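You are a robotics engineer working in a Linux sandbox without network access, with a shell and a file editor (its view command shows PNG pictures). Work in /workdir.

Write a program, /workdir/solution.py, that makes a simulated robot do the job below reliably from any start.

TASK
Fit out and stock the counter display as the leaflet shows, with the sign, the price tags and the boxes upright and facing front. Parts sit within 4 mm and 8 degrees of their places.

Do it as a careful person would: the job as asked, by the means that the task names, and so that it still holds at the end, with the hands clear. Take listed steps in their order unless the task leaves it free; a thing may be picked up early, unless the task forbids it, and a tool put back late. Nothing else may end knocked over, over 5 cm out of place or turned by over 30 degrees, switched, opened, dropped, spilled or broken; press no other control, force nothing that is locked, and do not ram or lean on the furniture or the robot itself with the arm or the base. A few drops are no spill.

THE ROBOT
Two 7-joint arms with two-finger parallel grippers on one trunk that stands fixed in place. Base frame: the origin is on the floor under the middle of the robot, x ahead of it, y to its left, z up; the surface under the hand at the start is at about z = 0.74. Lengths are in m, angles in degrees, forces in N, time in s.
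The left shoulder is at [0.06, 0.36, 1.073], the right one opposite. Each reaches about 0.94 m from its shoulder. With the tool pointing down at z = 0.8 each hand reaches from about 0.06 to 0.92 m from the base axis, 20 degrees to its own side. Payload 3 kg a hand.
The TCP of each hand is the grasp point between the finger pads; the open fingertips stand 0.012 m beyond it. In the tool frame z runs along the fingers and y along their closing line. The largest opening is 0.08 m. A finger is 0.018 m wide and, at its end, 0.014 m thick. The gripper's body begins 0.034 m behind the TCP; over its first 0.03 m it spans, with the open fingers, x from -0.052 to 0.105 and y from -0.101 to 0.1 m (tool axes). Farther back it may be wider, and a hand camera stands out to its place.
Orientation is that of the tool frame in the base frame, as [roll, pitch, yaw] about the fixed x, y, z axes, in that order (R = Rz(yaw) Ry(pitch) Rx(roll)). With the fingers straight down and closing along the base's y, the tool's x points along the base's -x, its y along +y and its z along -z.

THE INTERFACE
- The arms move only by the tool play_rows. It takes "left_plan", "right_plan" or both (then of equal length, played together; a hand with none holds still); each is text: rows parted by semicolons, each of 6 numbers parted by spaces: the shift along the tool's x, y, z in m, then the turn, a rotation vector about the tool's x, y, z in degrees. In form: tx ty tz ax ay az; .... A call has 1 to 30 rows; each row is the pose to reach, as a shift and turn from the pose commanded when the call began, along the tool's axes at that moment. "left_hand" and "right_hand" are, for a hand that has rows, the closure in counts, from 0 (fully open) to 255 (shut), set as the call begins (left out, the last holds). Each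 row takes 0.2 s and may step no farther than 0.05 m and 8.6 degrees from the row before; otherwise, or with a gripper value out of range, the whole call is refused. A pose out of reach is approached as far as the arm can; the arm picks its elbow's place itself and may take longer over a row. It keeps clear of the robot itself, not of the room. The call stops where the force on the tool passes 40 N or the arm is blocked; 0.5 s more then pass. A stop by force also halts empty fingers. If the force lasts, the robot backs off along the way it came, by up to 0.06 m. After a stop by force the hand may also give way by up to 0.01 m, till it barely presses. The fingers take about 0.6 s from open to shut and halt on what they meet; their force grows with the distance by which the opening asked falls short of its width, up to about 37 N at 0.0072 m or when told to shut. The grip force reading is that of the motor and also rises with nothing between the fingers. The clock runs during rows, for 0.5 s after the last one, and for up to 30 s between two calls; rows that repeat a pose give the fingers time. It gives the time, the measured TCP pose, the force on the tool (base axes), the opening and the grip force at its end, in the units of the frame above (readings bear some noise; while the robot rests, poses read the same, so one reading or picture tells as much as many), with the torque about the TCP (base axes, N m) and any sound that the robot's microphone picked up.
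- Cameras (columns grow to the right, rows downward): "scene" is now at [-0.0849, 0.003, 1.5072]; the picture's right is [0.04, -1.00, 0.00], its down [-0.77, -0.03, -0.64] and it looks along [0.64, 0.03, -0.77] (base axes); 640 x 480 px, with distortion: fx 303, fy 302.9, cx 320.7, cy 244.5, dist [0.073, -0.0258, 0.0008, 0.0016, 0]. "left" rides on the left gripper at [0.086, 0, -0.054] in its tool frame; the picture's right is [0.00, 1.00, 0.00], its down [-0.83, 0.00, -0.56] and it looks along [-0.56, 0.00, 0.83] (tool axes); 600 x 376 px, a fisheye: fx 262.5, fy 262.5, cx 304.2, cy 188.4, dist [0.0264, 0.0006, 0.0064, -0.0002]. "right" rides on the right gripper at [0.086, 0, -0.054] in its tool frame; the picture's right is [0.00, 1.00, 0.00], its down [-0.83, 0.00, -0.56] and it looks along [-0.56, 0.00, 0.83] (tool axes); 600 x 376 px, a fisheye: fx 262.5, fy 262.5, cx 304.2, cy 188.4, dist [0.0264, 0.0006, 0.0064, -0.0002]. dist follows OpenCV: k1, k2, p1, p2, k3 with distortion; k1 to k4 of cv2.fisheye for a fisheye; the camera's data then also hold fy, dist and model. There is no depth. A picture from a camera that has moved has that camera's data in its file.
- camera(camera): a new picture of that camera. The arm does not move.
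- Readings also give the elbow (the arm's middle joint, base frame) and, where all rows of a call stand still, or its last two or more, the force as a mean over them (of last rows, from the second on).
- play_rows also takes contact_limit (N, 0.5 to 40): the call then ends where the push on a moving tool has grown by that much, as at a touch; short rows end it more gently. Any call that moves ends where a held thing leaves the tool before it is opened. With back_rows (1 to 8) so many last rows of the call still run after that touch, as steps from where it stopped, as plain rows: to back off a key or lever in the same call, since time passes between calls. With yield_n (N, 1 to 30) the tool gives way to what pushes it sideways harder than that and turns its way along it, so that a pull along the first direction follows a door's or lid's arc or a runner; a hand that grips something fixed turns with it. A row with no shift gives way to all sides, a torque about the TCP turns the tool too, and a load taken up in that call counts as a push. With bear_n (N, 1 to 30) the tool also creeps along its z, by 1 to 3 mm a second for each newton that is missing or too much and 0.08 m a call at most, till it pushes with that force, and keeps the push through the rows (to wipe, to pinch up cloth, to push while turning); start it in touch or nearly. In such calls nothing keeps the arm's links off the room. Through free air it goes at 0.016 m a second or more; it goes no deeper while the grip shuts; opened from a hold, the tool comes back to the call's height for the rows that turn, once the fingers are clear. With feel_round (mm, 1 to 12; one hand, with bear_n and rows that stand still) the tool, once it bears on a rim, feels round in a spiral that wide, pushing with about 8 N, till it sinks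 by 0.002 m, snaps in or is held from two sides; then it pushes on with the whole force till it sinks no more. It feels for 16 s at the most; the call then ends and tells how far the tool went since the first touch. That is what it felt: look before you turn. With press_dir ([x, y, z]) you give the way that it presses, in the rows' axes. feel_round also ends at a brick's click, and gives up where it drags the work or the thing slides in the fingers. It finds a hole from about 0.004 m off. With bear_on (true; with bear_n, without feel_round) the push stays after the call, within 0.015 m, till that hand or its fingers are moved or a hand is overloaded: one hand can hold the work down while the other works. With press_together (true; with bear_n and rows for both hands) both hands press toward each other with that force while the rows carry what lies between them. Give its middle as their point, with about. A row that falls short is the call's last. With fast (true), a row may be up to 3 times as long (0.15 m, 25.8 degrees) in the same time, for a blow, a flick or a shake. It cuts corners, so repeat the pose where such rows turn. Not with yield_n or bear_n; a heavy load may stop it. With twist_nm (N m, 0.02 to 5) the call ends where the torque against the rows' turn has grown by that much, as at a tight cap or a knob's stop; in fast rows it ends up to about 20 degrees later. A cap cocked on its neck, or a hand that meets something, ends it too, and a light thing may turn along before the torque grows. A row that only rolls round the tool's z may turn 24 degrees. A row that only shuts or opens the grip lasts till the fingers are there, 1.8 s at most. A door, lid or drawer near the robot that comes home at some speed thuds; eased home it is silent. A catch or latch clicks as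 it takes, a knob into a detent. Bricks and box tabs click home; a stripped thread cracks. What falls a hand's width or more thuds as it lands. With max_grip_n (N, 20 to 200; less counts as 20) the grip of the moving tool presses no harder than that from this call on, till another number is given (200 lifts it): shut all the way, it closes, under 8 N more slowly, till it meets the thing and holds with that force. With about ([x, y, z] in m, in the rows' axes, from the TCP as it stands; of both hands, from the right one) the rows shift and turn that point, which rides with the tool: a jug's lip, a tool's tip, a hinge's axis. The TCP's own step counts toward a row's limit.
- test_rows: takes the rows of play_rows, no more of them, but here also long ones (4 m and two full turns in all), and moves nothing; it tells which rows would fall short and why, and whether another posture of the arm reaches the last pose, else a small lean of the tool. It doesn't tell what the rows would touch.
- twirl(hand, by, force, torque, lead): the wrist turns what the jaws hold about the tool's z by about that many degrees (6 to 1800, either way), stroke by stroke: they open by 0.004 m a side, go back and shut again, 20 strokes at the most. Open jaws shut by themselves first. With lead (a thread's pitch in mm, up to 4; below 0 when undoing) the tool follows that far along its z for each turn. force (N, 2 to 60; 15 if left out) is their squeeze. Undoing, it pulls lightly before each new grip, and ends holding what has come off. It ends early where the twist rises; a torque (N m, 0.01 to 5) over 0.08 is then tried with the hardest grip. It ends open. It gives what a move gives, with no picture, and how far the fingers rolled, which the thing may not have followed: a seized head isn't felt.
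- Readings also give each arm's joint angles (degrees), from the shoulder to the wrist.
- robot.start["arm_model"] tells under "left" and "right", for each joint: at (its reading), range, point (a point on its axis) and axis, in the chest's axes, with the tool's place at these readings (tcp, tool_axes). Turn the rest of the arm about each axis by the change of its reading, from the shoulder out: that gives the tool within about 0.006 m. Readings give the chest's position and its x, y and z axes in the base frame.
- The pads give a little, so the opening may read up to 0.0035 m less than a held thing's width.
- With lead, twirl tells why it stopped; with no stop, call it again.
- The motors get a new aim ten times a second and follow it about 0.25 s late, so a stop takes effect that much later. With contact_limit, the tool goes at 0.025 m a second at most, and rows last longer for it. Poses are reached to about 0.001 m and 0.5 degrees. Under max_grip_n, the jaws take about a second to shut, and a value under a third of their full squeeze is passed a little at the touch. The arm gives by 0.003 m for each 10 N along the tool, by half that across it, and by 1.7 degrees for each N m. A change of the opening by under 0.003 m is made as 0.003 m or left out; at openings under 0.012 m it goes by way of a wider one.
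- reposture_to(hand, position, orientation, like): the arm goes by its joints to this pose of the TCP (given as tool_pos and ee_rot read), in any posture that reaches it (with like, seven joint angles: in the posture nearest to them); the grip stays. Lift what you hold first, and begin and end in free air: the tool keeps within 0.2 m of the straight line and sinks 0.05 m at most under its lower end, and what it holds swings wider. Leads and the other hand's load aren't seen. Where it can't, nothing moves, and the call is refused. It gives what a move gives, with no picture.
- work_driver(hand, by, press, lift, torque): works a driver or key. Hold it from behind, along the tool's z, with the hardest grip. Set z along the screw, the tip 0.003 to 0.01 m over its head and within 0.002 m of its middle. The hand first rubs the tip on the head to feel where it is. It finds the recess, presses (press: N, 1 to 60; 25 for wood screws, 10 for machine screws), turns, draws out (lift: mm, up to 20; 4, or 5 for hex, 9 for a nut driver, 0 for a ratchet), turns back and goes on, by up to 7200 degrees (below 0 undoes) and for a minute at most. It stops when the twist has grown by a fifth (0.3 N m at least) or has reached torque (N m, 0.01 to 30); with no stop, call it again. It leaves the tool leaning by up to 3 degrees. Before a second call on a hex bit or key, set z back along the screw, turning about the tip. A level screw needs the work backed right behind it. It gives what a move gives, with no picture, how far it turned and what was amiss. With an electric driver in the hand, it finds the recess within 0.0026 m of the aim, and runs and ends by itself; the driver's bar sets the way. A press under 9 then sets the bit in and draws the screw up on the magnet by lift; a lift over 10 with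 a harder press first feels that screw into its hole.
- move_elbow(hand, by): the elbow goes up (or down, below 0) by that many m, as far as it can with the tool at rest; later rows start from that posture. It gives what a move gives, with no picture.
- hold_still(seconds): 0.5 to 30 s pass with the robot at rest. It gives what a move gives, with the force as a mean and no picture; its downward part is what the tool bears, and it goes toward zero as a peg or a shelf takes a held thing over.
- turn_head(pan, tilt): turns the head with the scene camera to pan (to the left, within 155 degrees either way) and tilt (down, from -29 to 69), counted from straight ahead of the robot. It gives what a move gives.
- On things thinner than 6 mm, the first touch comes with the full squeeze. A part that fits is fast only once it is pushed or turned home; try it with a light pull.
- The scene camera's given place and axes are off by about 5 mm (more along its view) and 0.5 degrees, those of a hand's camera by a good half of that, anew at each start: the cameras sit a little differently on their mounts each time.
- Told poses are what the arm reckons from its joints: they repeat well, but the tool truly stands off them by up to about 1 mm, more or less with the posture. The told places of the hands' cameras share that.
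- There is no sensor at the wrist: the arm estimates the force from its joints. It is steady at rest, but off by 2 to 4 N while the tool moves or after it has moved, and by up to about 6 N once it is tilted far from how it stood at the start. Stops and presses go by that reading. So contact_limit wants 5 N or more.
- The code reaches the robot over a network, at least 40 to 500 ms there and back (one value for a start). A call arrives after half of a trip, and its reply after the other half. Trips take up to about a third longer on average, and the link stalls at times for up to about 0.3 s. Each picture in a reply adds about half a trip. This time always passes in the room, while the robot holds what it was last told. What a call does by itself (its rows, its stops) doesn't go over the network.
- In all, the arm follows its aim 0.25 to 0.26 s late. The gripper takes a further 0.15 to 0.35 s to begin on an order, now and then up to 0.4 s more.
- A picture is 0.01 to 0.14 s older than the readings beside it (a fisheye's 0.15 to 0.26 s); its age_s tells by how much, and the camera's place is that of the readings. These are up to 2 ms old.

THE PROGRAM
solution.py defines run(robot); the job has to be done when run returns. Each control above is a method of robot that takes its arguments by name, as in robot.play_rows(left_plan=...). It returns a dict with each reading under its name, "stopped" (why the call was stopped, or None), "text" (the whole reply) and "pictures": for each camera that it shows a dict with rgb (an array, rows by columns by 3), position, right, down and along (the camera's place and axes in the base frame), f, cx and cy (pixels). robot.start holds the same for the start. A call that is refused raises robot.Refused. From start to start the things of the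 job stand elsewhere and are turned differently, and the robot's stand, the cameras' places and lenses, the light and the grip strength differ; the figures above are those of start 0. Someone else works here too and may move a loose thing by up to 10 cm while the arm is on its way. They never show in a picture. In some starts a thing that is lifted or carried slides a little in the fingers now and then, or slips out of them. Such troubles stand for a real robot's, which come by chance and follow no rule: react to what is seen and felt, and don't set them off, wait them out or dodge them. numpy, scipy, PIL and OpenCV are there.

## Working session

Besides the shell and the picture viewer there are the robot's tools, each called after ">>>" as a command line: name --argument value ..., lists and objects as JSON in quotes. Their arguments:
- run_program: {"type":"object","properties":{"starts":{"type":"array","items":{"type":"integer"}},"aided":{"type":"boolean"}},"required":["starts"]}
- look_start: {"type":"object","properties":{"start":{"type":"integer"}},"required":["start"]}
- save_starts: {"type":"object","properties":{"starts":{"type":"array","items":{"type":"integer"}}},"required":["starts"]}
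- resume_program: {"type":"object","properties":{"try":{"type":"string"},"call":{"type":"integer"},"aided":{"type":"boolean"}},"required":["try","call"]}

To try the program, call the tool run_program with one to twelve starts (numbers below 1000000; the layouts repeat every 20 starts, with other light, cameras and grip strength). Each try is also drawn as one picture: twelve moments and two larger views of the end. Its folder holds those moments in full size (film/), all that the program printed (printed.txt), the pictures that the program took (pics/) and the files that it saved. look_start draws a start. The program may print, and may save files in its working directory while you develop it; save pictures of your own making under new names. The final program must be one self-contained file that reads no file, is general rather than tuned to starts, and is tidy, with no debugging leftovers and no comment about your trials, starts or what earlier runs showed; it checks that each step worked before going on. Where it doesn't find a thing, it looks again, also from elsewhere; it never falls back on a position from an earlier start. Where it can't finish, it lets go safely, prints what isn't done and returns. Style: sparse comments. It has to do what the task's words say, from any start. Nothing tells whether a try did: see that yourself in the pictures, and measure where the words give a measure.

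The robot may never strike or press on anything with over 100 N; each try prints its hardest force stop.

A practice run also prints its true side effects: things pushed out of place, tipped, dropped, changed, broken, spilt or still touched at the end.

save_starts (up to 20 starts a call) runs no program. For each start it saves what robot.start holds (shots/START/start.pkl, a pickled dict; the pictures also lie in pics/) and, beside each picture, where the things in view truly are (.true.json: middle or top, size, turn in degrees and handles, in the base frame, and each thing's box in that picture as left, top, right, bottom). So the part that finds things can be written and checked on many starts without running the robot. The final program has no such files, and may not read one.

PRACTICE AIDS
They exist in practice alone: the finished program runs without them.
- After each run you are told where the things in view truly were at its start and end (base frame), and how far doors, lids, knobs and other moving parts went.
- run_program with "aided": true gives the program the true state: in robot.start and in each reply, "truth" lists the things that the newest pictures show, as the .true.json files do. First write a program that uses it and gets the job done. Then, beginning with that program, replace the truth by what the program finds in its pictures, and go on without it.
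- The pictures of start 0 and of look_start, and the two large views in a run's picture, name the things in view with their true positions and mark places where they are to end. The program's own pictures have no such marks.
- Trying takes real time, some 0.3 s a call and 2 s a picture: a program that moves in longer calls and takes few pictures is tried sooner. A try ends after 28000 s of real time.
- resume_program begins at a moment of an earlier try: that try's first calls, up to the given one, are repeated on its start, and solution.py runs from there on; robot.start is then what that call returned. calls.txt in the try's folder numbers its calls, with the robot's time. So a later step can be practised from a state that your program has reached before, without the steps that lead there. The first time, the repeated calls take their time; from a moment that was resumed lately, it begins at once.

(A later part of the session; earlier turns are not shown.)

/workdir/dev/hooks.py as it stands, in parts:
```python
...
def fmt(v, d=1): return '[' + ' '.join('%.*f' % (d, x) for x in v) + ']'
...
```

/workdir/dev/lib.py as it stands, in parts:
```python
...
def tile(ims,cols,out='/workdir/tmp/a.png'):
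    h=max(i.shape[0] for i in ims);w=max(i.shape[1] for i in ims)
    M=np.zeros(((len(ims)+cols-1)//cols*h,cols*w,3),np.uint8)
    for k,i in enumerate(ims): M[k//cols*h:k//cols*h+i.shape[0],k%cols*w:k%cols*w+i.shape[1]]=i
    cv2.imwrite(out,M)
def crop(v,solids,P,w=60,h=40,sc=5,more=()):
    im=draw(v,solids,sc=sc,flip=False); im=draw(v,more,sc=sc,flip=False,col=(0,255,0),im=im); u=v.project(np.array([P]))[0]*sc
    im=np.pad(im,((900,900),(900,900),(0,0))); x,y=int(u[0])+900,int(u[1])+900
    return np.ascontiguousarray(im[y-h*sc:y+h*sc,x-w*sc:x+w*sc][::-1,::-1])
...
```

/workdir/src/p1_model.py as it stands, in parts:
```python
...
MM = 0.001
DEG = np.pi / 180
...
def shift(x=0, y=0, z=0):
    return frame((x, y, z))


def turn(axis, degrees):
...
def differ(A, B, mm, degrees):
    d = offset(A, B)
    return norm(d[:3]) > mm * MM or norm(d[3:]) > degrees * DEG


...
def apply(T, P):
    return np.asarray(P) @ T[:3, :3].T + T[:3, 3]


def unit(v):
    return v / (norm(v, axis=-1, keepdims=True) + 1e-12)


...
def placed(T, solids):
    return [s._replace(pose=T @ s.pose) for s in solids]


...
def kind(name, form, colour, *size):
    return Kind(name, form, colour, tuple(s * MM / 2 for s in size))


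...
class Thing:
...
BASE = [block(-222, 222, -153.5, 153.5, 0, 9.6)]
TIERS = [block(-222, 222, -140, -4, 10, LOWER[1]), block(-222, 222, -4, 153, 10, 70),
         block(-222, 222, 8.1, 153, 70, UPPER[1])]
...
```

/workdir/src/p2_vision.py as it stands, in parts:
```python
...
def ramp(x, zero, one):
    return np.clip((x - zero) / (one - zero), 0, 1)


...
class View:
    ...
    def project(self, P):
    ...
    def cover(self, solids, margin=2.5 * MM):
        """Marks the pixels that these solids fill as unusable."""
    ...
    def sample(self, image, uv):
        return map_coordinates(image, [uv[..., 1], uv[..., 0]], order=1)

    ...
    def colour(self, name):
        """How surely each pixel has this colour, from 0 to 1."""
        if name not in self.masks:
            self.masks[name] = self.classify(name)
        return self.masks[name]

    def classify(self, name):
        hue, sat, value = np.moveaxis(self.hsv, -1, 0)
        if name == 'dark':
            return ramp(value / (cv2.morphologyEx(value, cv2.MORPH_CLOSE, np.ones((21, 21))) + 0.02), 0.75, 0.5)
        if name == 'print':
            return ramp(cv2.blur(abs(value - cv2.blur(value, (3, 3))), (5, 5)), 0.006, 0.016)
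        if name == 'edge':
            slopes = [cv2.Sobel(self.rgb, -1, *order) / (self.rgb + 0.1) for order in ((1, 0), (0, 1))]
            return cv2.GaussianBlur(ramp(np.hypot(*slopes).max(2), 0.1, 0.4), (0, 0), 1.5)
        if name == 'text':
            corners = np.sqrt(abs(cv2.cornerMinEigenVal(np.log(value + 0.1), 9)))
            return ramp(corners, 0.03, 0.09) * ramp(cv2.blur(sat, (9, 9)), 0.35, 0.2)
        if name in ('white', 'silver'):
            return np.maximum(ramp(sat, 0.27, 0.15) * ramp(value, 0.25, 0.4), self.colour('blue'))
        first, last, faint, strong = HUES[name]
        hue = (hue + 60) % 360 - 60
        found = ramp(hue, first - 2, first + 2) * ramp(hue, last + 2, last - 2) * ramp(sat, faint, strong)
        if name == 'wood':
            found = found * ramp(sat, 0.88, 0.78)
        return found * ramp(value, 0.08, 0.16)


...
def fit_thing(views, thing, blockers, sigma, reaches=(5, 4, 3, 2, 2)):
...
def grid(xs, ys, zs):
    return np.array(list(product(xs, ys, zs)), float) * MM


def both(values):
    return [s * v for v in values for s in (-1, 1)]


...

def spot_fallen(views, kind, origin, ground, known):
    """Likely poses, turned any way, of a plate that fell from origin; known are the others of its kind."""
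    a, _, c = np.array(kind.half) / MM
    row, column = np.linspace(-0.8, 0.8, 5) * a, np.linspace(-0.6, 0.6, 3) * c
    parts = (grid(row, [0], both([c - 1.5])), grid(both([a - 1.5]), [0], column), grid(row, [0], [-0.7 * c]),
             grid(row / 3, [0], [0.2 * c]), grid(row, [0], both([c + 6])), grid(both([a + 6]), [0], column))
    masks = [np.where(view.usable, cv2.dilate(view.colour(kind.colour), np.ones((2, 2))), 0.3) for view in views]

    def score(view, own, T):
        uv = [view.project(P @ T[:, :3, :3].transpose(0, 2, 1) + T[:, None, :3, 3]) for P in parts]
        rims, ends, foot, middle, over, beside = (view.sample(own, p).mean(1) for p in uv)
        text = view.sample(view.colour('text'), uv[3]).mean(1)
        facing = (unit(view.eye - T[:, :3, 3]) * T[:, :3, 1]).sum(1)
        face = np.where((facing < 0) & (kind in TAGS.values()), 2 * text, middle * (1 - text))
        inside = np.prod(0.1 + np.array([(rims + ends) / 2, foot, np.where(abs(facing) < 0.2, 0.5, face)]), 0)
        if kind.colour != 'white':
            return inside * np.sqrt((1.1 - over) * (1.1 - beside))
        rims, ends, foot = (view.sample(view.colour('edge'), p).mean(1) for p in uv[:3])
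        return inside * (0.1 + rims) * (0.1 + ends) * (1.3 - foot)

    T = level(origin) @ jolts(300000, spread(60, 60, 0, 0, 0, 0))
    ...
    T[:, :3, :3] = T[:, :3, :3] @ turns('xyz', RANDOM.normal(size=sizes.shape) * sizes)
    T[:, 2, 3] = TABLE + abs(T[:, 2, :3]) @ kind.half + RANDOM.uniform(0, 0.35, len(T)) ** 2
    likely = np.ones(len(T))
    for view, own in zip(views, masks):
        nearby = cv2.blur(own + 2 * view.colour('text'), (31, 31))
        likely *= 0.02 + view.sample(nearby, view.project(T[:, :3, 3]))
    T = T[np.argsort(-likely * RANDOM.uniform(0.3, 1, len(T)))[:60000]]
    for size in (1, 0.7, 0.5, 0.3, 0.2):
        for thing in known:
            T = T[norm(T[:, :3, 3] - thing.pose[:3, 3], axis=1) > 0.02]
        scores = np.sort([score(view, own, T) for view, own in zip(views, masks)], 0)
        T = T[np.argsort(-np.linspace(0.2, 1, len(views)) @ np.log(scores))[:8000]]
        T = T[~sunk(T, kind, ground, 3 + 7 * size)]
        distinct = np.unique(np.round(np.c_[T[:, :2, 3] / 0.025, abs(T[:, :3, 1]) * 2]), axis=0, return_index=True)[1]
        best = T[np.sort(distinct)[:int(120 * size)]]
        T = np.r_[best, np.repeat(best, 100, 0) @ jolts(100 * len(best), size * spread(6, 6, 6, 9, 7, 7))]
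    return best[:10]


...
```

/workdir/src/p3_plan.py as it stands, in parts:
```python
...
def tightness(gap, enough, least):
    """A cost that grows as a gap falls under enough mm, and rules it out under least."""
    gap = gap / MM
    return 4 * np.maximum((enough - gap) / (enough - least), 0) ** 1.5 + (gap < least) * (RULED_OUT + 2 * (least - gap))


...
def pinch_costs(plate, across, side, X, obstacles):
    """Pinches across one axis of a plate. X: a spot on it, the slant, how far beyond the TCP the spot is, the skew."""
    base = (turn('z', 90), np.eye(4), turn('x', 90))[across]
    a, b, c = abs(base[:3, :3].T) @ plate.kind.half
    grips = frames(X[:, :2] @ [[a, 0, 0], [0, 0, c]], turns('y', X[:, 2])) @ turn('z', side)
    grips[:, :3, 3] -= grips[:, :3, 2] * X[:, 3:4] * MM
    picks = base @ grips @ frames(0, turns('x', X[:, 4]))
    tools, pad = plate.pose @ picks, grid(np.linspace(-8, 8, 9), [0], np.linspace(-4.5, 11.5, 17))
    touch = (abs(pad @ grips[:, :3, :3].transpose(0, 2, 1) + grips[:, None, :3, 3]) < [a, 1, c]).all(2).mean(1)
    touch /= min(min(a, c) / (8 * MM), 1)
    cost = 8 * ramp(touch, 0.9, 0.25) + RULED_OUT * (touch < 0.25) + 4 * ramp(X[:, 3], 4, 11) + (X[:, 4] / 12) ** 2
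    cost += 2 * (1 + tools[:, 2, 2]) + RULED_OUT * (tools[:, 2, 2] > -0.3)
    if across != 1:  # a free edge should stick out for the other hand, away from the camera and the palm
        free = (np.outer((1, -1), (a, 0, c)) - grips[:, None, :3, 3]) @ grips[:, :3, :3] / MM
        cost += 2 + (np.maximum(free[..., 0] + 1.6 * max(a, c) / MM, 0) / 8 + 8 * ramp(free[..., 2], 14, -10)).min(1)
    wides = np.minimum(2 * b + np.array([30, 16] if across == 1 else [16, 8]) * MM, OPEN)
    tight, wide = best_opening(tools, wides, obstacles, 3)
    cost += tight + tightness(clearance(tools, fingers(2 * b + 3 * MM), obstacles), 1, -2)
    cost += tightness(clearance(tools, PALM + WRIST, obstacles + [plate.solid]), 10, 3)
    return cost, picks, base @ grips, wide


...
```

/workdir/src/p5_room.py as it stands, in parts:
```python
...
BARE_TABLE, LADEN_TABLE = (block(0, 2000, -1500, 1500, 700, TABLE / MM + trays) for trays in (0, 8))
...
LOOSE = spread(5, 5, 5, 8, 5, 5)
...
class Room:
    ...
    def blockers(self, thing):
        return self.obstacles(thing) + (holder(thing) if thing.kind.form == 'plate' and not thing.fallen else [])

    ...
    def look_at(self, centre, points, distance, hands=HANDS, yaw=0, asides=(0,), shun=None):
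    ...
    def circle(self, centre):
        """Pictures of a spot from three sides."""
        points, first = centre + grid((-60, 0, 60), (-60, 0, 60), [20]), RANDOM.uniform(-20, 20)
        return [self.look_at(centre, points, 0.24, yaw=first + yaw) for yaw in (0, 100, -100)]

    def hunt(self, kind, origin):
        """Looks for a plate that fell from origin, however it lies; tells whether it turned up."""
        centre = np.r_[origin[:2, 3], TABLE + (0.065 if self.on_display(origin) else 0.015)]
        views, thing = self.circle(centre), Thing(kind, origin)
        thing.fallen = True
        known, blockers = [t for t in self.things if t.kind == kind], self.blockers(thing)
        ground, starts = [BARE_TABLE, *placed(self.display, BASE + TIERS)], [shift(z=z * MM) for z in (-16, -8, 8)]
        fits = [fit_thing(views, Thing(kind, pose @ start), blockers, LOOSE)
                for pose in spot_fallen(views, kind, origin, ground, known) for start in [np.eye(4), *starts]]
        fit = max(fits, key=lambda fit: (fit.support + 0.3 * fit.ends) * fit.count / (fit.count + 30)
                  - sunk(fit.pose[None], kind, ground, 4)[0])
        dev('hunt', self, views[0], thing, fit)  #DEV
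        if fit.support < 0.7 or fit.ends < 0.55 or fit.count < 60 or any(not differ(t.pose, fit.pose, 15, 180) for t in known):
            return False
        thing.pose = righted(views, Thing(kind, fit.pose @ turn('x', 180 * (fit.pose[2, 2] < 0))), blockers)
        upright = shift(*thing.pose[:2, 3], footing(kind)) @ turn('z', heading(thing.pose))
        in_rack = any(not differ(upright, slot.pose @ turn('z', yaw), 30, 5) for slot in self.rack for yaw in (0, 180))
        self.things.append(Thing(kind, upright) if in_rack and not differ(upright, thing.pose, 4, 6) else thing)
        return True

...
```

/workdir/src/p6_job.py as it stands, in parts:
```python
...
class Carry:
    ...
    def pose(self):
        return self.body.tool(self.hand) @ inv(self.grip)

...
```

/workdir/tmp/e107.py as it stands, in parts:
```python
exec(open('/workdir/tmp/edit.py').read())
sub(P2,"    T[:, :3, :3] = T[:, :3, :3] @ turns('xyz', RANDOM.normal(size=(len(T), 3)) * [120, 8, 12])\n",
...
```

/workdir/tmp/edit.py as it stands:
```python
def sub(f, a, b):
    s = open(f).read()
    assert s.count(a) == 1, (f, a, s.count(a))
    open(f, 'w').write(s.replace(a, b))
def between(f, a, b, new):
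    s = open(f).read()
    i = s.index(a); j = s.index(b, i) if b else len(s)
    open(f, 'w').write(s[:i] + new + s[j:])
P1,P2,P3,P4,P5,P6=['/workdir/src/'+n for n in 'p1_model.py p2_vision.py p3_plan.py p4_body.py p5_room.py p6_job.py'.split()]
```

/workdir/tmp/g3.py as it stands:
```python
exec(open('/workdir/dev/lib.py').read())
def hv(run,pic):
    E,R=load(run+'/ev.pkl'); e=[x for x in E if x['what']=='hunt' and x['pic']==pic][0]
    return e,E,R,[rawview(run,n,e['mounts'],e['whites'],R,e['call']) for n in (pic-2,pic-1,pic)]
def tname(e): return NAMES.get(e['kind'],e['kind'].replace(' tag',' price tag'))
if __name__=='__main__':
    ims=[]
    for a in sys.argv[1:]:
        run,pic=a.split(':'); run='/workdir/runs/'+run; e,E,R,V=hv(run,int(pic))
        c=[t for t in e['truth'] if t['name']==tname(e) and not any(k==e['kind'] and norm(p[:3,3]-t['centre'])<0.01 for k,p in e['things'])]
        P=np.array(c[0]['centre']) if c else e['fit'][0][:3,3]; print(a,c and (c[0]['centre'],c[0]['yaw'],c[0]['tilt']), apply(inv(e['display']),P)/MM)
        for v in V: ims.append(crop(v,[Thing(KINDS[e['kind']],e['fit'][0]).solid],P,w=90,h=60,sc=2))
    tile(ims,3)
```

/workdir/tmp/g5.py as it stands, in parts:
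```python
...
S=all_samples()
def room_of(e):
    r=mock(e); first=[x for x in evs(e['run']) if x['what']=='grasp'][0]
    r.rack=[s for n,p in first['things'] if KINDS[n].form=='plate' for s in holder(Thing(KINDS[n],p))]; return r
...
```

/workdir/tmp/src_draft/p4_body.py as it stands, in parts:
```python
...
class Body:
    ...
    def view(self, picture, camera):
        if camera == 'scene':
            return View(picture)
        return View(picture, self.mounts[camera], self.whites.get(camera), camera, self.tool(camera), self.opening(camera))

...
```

```bash
cd /workdir; cat > tmp/g7.py <<'EOF'
import sys; a0=sys.argv[1:]; sys.argv=['x','lib']
exec(open('/workdir/tmp/g5.py').read())
ims=[]
def comps(views,kind,T):
    a, _, c = np.array(kind.half) / MM
    row, column = np.linspace(-0.8, 0.8, 5) * a, np.linspace(-0.6, 0.6, 3) * c
    parts = (grid(row, [0], both([c - 1.5])), grid(both([a - 1.5]), [0], column), grid(row, [0], [-0.7 * c]),
             grid(row / 3, [0], [0.2 * c]), grid(row, [0], both([c + 6])), grid(both([a + 6]), [0], column))
    for v in views:
        own=np.where(v.usable, cv2.dilate(v.colour(kind.colour), np.ones((2, 2))), 0.3); uv=[v.project(apply(T,P)) for P in parts]
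        print('     own',fmt([v.sample(own,p).mean() for p in uv],2),'edge',fmt([v.sample(v.colour('edge'),p).mean() for p in uv[:3]],2),'text %.2f facing %.2f'%(v.sample(v.colour('text'),uv[3]).mean(),unit(v.eye-T[:3,3])@T[:3,1]))
for i in map(int,a0):
    e=S[i]; r=room_of(e); t=e['true'][0]; kind=KINDS[e['kind']]; best=None
    for sgn in (1,-1):
        th=Thing(kind,shift(*t['centre'])@turn('z',t['yaw'])@turn('x',sgn*t['tilt'])); th.fallen=True
        f=fit_thing(e['views'],th,r.blockers(th),LOOSE)
        if best is None or f.support>best.support+0.02: best=f
    print(i,'true',fmt(best.pose[:3,3],3)); comps(e['views'],kind,best.pose)
    sp=spot_fallen(e['views'],kind,e['pose'],[BARE_TABLE,*placed(r.display,BASE+TIERS)],[]); print('  found',fmt(sp[0][:3,3],3),fmt(sp[0][:3,1],2)); comps(e['views'],kind,sp[0])
    for v in e['views']: ims.append(crop(v,[Thing(kind,sp[0]).solid],sp[0][:3,3],w=70,h=45,sc=2))
tile(ims,3)
EOF
python3 tmp/g7.py 7 9 20 16 21
```

```text
7 true [0.491 0.201 0.776]
     own [0.54 0.98 0.41 0.91 0.61 0.93] edge [0.78 0.68 0.88] text 1.00 facing -0.39
     own [1.00 1.00 1.00 1.00 1.00 0.68] edge [0.89 0.93 0.97] text 0.00 facing 0.06
     own [1.00 1.00 1.00 1.00 1.00 0.79] edge [0.93 0.97 0.94] text 0.00 facing 0.01
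  found [0.607 0.139 0.783] [-0.56 -0.15 -0.81]
     own [0.88 0.80 1.00 1.00 0.79 0.35] edge [0.72 0.73 0.52] text 0.98 facing -0.26
     own [0.60 0.82 1.00 1.00 0.40 0.77] edge [0.91 0.88 0.51] text 1.00 facing -0.54
     own [0.46 0.52 0.80 1.00 0.47 0.55] edge [0.93 0.68 0.68] text 0.95 facing -0.53
9 true [0.438 0.290 0.760]
     own [1.00 1.00 1.00 1.00 0.50 1.00] edge [0.75 0.62 0.00] text 0.00 facing 1.00
     own [1.00 1.00 1.00 1.00 0.50 0.95] edge [0.84 0.66 0.00] text 0.00 facing 0.88
     own [1.00 1.00 1.00 1.00 0.43 0.91] edge [0.87 0.69 0.00] text 0.00 facing 0.89
  found [0.600 0.282 0.845] [0.13 0.02 -0.99]
     own [0.90 0.81 0.71 1.00 0.70 0.89] edge [0.72 0.77 0.52] text 1.00 facing -0.73
     own [0.76 0.87 1.00 1.00 0.96 0.95] edge [0.83 0.68 0.14] text 0.99 facing -0.82
     own [0.86 0.95 1.00 1.00 0.78 0.83] edge [0.85 0.69 0.13] text 0.98 facing -0.80
20 true [0.457 0.113 0.768]
     own [1.00 1.00 1.00 1.00 1.00 0.93] edge [0.51 0.67 0.16] text 1.00 facing -0.41
     own [1.00 1.00 1.00 1.00 1.00 1.00] edge [0.85 0.70 0.88] text 0.00 facing 0.01
     own [1.00 1.00 1.00 1.00 1.00 1.00] edge [0.81 0.61 0.73] text 0.00 facing -0.03
  found [0.618 0.139 0.863] [0.87 0.50 0.01]
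     own [0.90 1.00 1.00 1.00 0.60 1.00] edge [0.61 0.63 0.09] text 0.95 facing -0.71
     own [0.90 0.83 1.00 1.00 0.77 0.83] edge [0.79 0.48 0.04] text 0.72 facing -0.68
     own [0.74 0.98 1.00 1.00 0.80 0.73] edge [0.93 0.64 0.02] text 1.00 facing -0.29
16 true [0.605 0.142 0.794]
     own [1.00 0.74 1.00 0.00 0.88 0.00] edge [0.99 0.99 0.99] text 1.00 facing -0.32
     own [0.57 0.65 0.09 0.10 0.55 0.06] edge [0.98 0.95 0.95] text 0.12 facing -0.13
     own [0.50 0.03 0.00 0.00 0.13 0.00] edge [0.87 1.00 0.97] text 0.00 facing 0.30
  found [0.588 0.345 0.774] [-0.10 0.22 0.97]
     own [0.97 0.80 0.89 1.00 0.50 0.02] edge [0.73 0.86 0.40] text 0.00 facing 0.68
     own [0.82 0.76 0.81 1.00 0.58 0.61] edge [0.82 0.89 0.82] text 0.00 facing 0.49
     own [0.78 0.90 1.00 1.00 0.52 0.00] edge [0.48 0.95 0.46] text 0.00 facing 0.66
21 true [0.328 0.191 0.778]
     own [0.81 0.77 0.45 0.00 0.71 0.00] edge [0.95 0.95 0.95] text 0.52 facing -0.15
     own [0.70 0.75 0.58 1.00 0.67 0.66] edge [0.98 0.99 0.97] text 0.00 facing 0.07
     own [0.94 0.96 0.96 1.00 0.86 0.32] edge [0.97 0.99 0.99] text 0.00 facing 0.04
  found [0.327 0.190 0.813] [1.00 -0.01 0.10]
     own [0.77 0.49 0.98 1.00 0.23 0.00] edge [0.87 0.62 0.97] text 0.00 facing -0.07
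     own [0.33 0.43 1.00 0.00 0.14 0.32] edge [0.85 0.91 0.98] text 0.00 facing 0.15
     own [0.44 0.50 1.00 0.99 0.09 0.00] edge [0.76 0.77 0.98] text 0.00 facing 0.16
```

View /workdir/tmp/a.png

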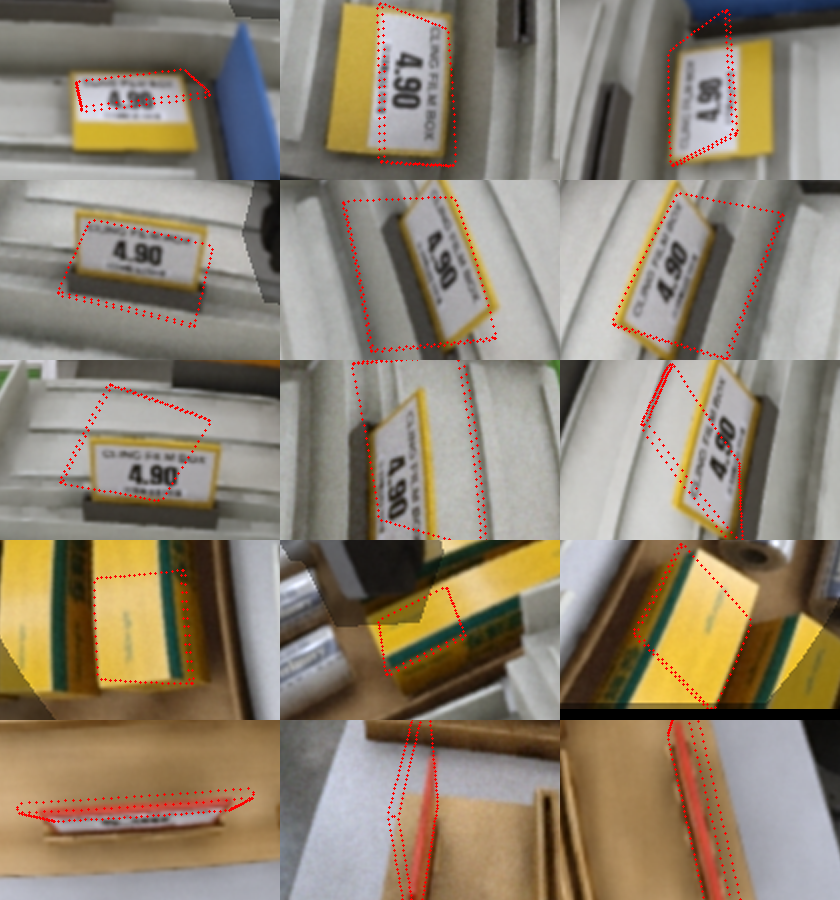

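```bash
cd /workdir; cat > tmp/e108.py <<'EOF'
exec(open('/workdir/tmp/edit.py').read())
sub(P2,'''def spot_fallen(views, kind, origin, ground, known):
    """Likely poses, turned any way, of a plate that fell from origin; known are the others of its kind."""''','''def spot_fallen(views, kind, origin, ground):
    """Likely poses, turned any way, of a plate that fell from origin."""''')
sub(P2,'''        for thing in known:
            T = T[norm(T[:, :3, 3] - thing.pose[:3, 3], axis=1) > 0.02]
''','')
sub(P2,"        text = view.sample(view.colour('text'), uv[3]).mean(1)\n","        text = view.sample(view.colour('text'), uv[3]).mean(1)\n")
sub(P2,"ramp(corners, 0.03, 0.09) * ramp(cv2.blur(sat, (9, 9)), 0.35, 0.2)\n","ramp(corners, 0.03, 0.09) * ramp(cv2.blur(sat, (9, 9)), 0.35, 0.2) * self.usable\n")
sub(P2,"        rims, ends, foot = (view.sample(view.colour('edge'), p).mean(1) for p in uv[:3])\n        return inside * (0.1 + rims) * (0.1 + ends) * (1.3 - foot)\n",
"        rims, ends, foot = (view.sample(view.colour('edge'), p).mean(1) for p in uv[:3])\n        return inside * (0.1 + rims) * (0.1 + ends) * (1.3 - foot * ramp(abs(facing), 0.2, 0.5))\n")
sub(P5,"        known, blockers = [t for t in self.things if t.kind == kind], self.blockers(thing)\n","        blockers = self.blockers(thing)\n        for view in views:\n            view.cover([t.solid for t in self.things])\n")
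sub(P5,"spot_fallen(views, kind, origin, ground, known)","spot_fallen(views, kind, origin, ground)")
sub(P5," or fit.count < 60 or any(not differ(t.pose, fit.pose, 15, 180) for t in known):"," or fit.count < 60:")
sub(P5,"RANDOM.uniform(-20, 20)\n        return [self.look_at(centre, points, 0.24, yaw=first + yaw) for yaw in (0, 100, -100)]","RANDOM.uniform(-25, 25)\n        return [self.look_at(centre, points, 0.24, yaw=first + yaw) for yaw in (0, 70, -70)]")
sub(P3,"+ 4 * ramp(X[:, 3], 4, 11) + (X[:, 4] / 12) ** 2\n","+ (X[:, 4] / 12) ** 2\n    cost += tightness(11 * MM - X[:, 3] * MM - b * abs(np.sin(X[:, 4] * DEG)), 7, 0)\n")
EOF
python3 tmp/e108.py; python3 tmp/g5.py 0 7 9 16 17 20 21 24 26 29 22| cut -c1-100
```

```text
   sup 0.58 ends 0.76 n 199 0 white tag False [0.0] tilt 180 False yaw -97.0 False 4.3s
   sup 0.44 ends 0.55 n 106 7 white tag False [0.0] tilt 0 False yaw -92.0 False 3.9s
   sup 0.99 ends 0.98 n 241 9 white tag True [0.5 0.5 1.2] tilt 105 76 yaw -91.0 -91 3.9s
   sup 0.72 ends 0.50 n 124 16 yellow tag False [0.0] tilt 0 False yaw -95.0 False 3.8s
   sup 0.95 ends 0.91 n 143 17 yellow tag True [-0.0 0.0 2.0] tilt 0 0 yaw -95.0 -95 3.8s
   sup 0.81 ends 0.79 n 153 20 white tag True [2.0 -0.4 -0.4] tilt 0 2 yaw -92.0 -92 4.0s
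   sup 0.59 ends 0.85 n 86 21 red tag False [0.0] tilt 0 False yaw -90.0 False 3.7s
   sup 0.97 ends 0.99 n 178 22 divider True [-0.1 -0.1 2.1] tilt 54 56 yaw -91.0 88 3.9s
   sup 0.49 ends 0.70 n 72 24 green tag False [0.0] tilt 56 False yaw -91.0 False 3.5s
   sup 0.44 ends 0.47 n 106 26 white tag False [0.0] tilt 73 False yaw -83.0 False 3.9s
   sup 0.79 ends 0.74 n 196 29 white tag True [-0.2 1.0 2.3] tilt 100 101 yaw -92.0 -92 4.1s
```

```bash
cd /workdir; wc -l src/*; ls runs | tail -30; cat build.sh
```

```text
   239 src/p1_model.py
   561 src/p2_vision.py
   346 src/p3_plan.py
   153 src/p4_body.py
   279 src/p5_room.py
   560 src/p6_job.py
  2138 total
056_start272
056_start273
056_start275
056_start289
056_start309
056_start329
057_start400
057_start401
057_start402
057_start403
057_start404
057_start405
057_start406
057_start407
057_start408
057_start409
057_start410
057_start411
058_start0
058_start1
058_start10
058_start14
058_start16
058_start2
058_start7
058_start8
059_start1
059_start10
059_start2
059_start3
#!/bin/sh
# build.sh dev|final
cd /workdir
if [ "$1" = final ]; then cat src/p*.py | grep -v '#DEV' > solution.py; else cat src/p*.py dev/hooks.py > solution.py; fi
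python3 -m py_compile solution.py && rm -rf __pycache__; wc -l solution.py
```

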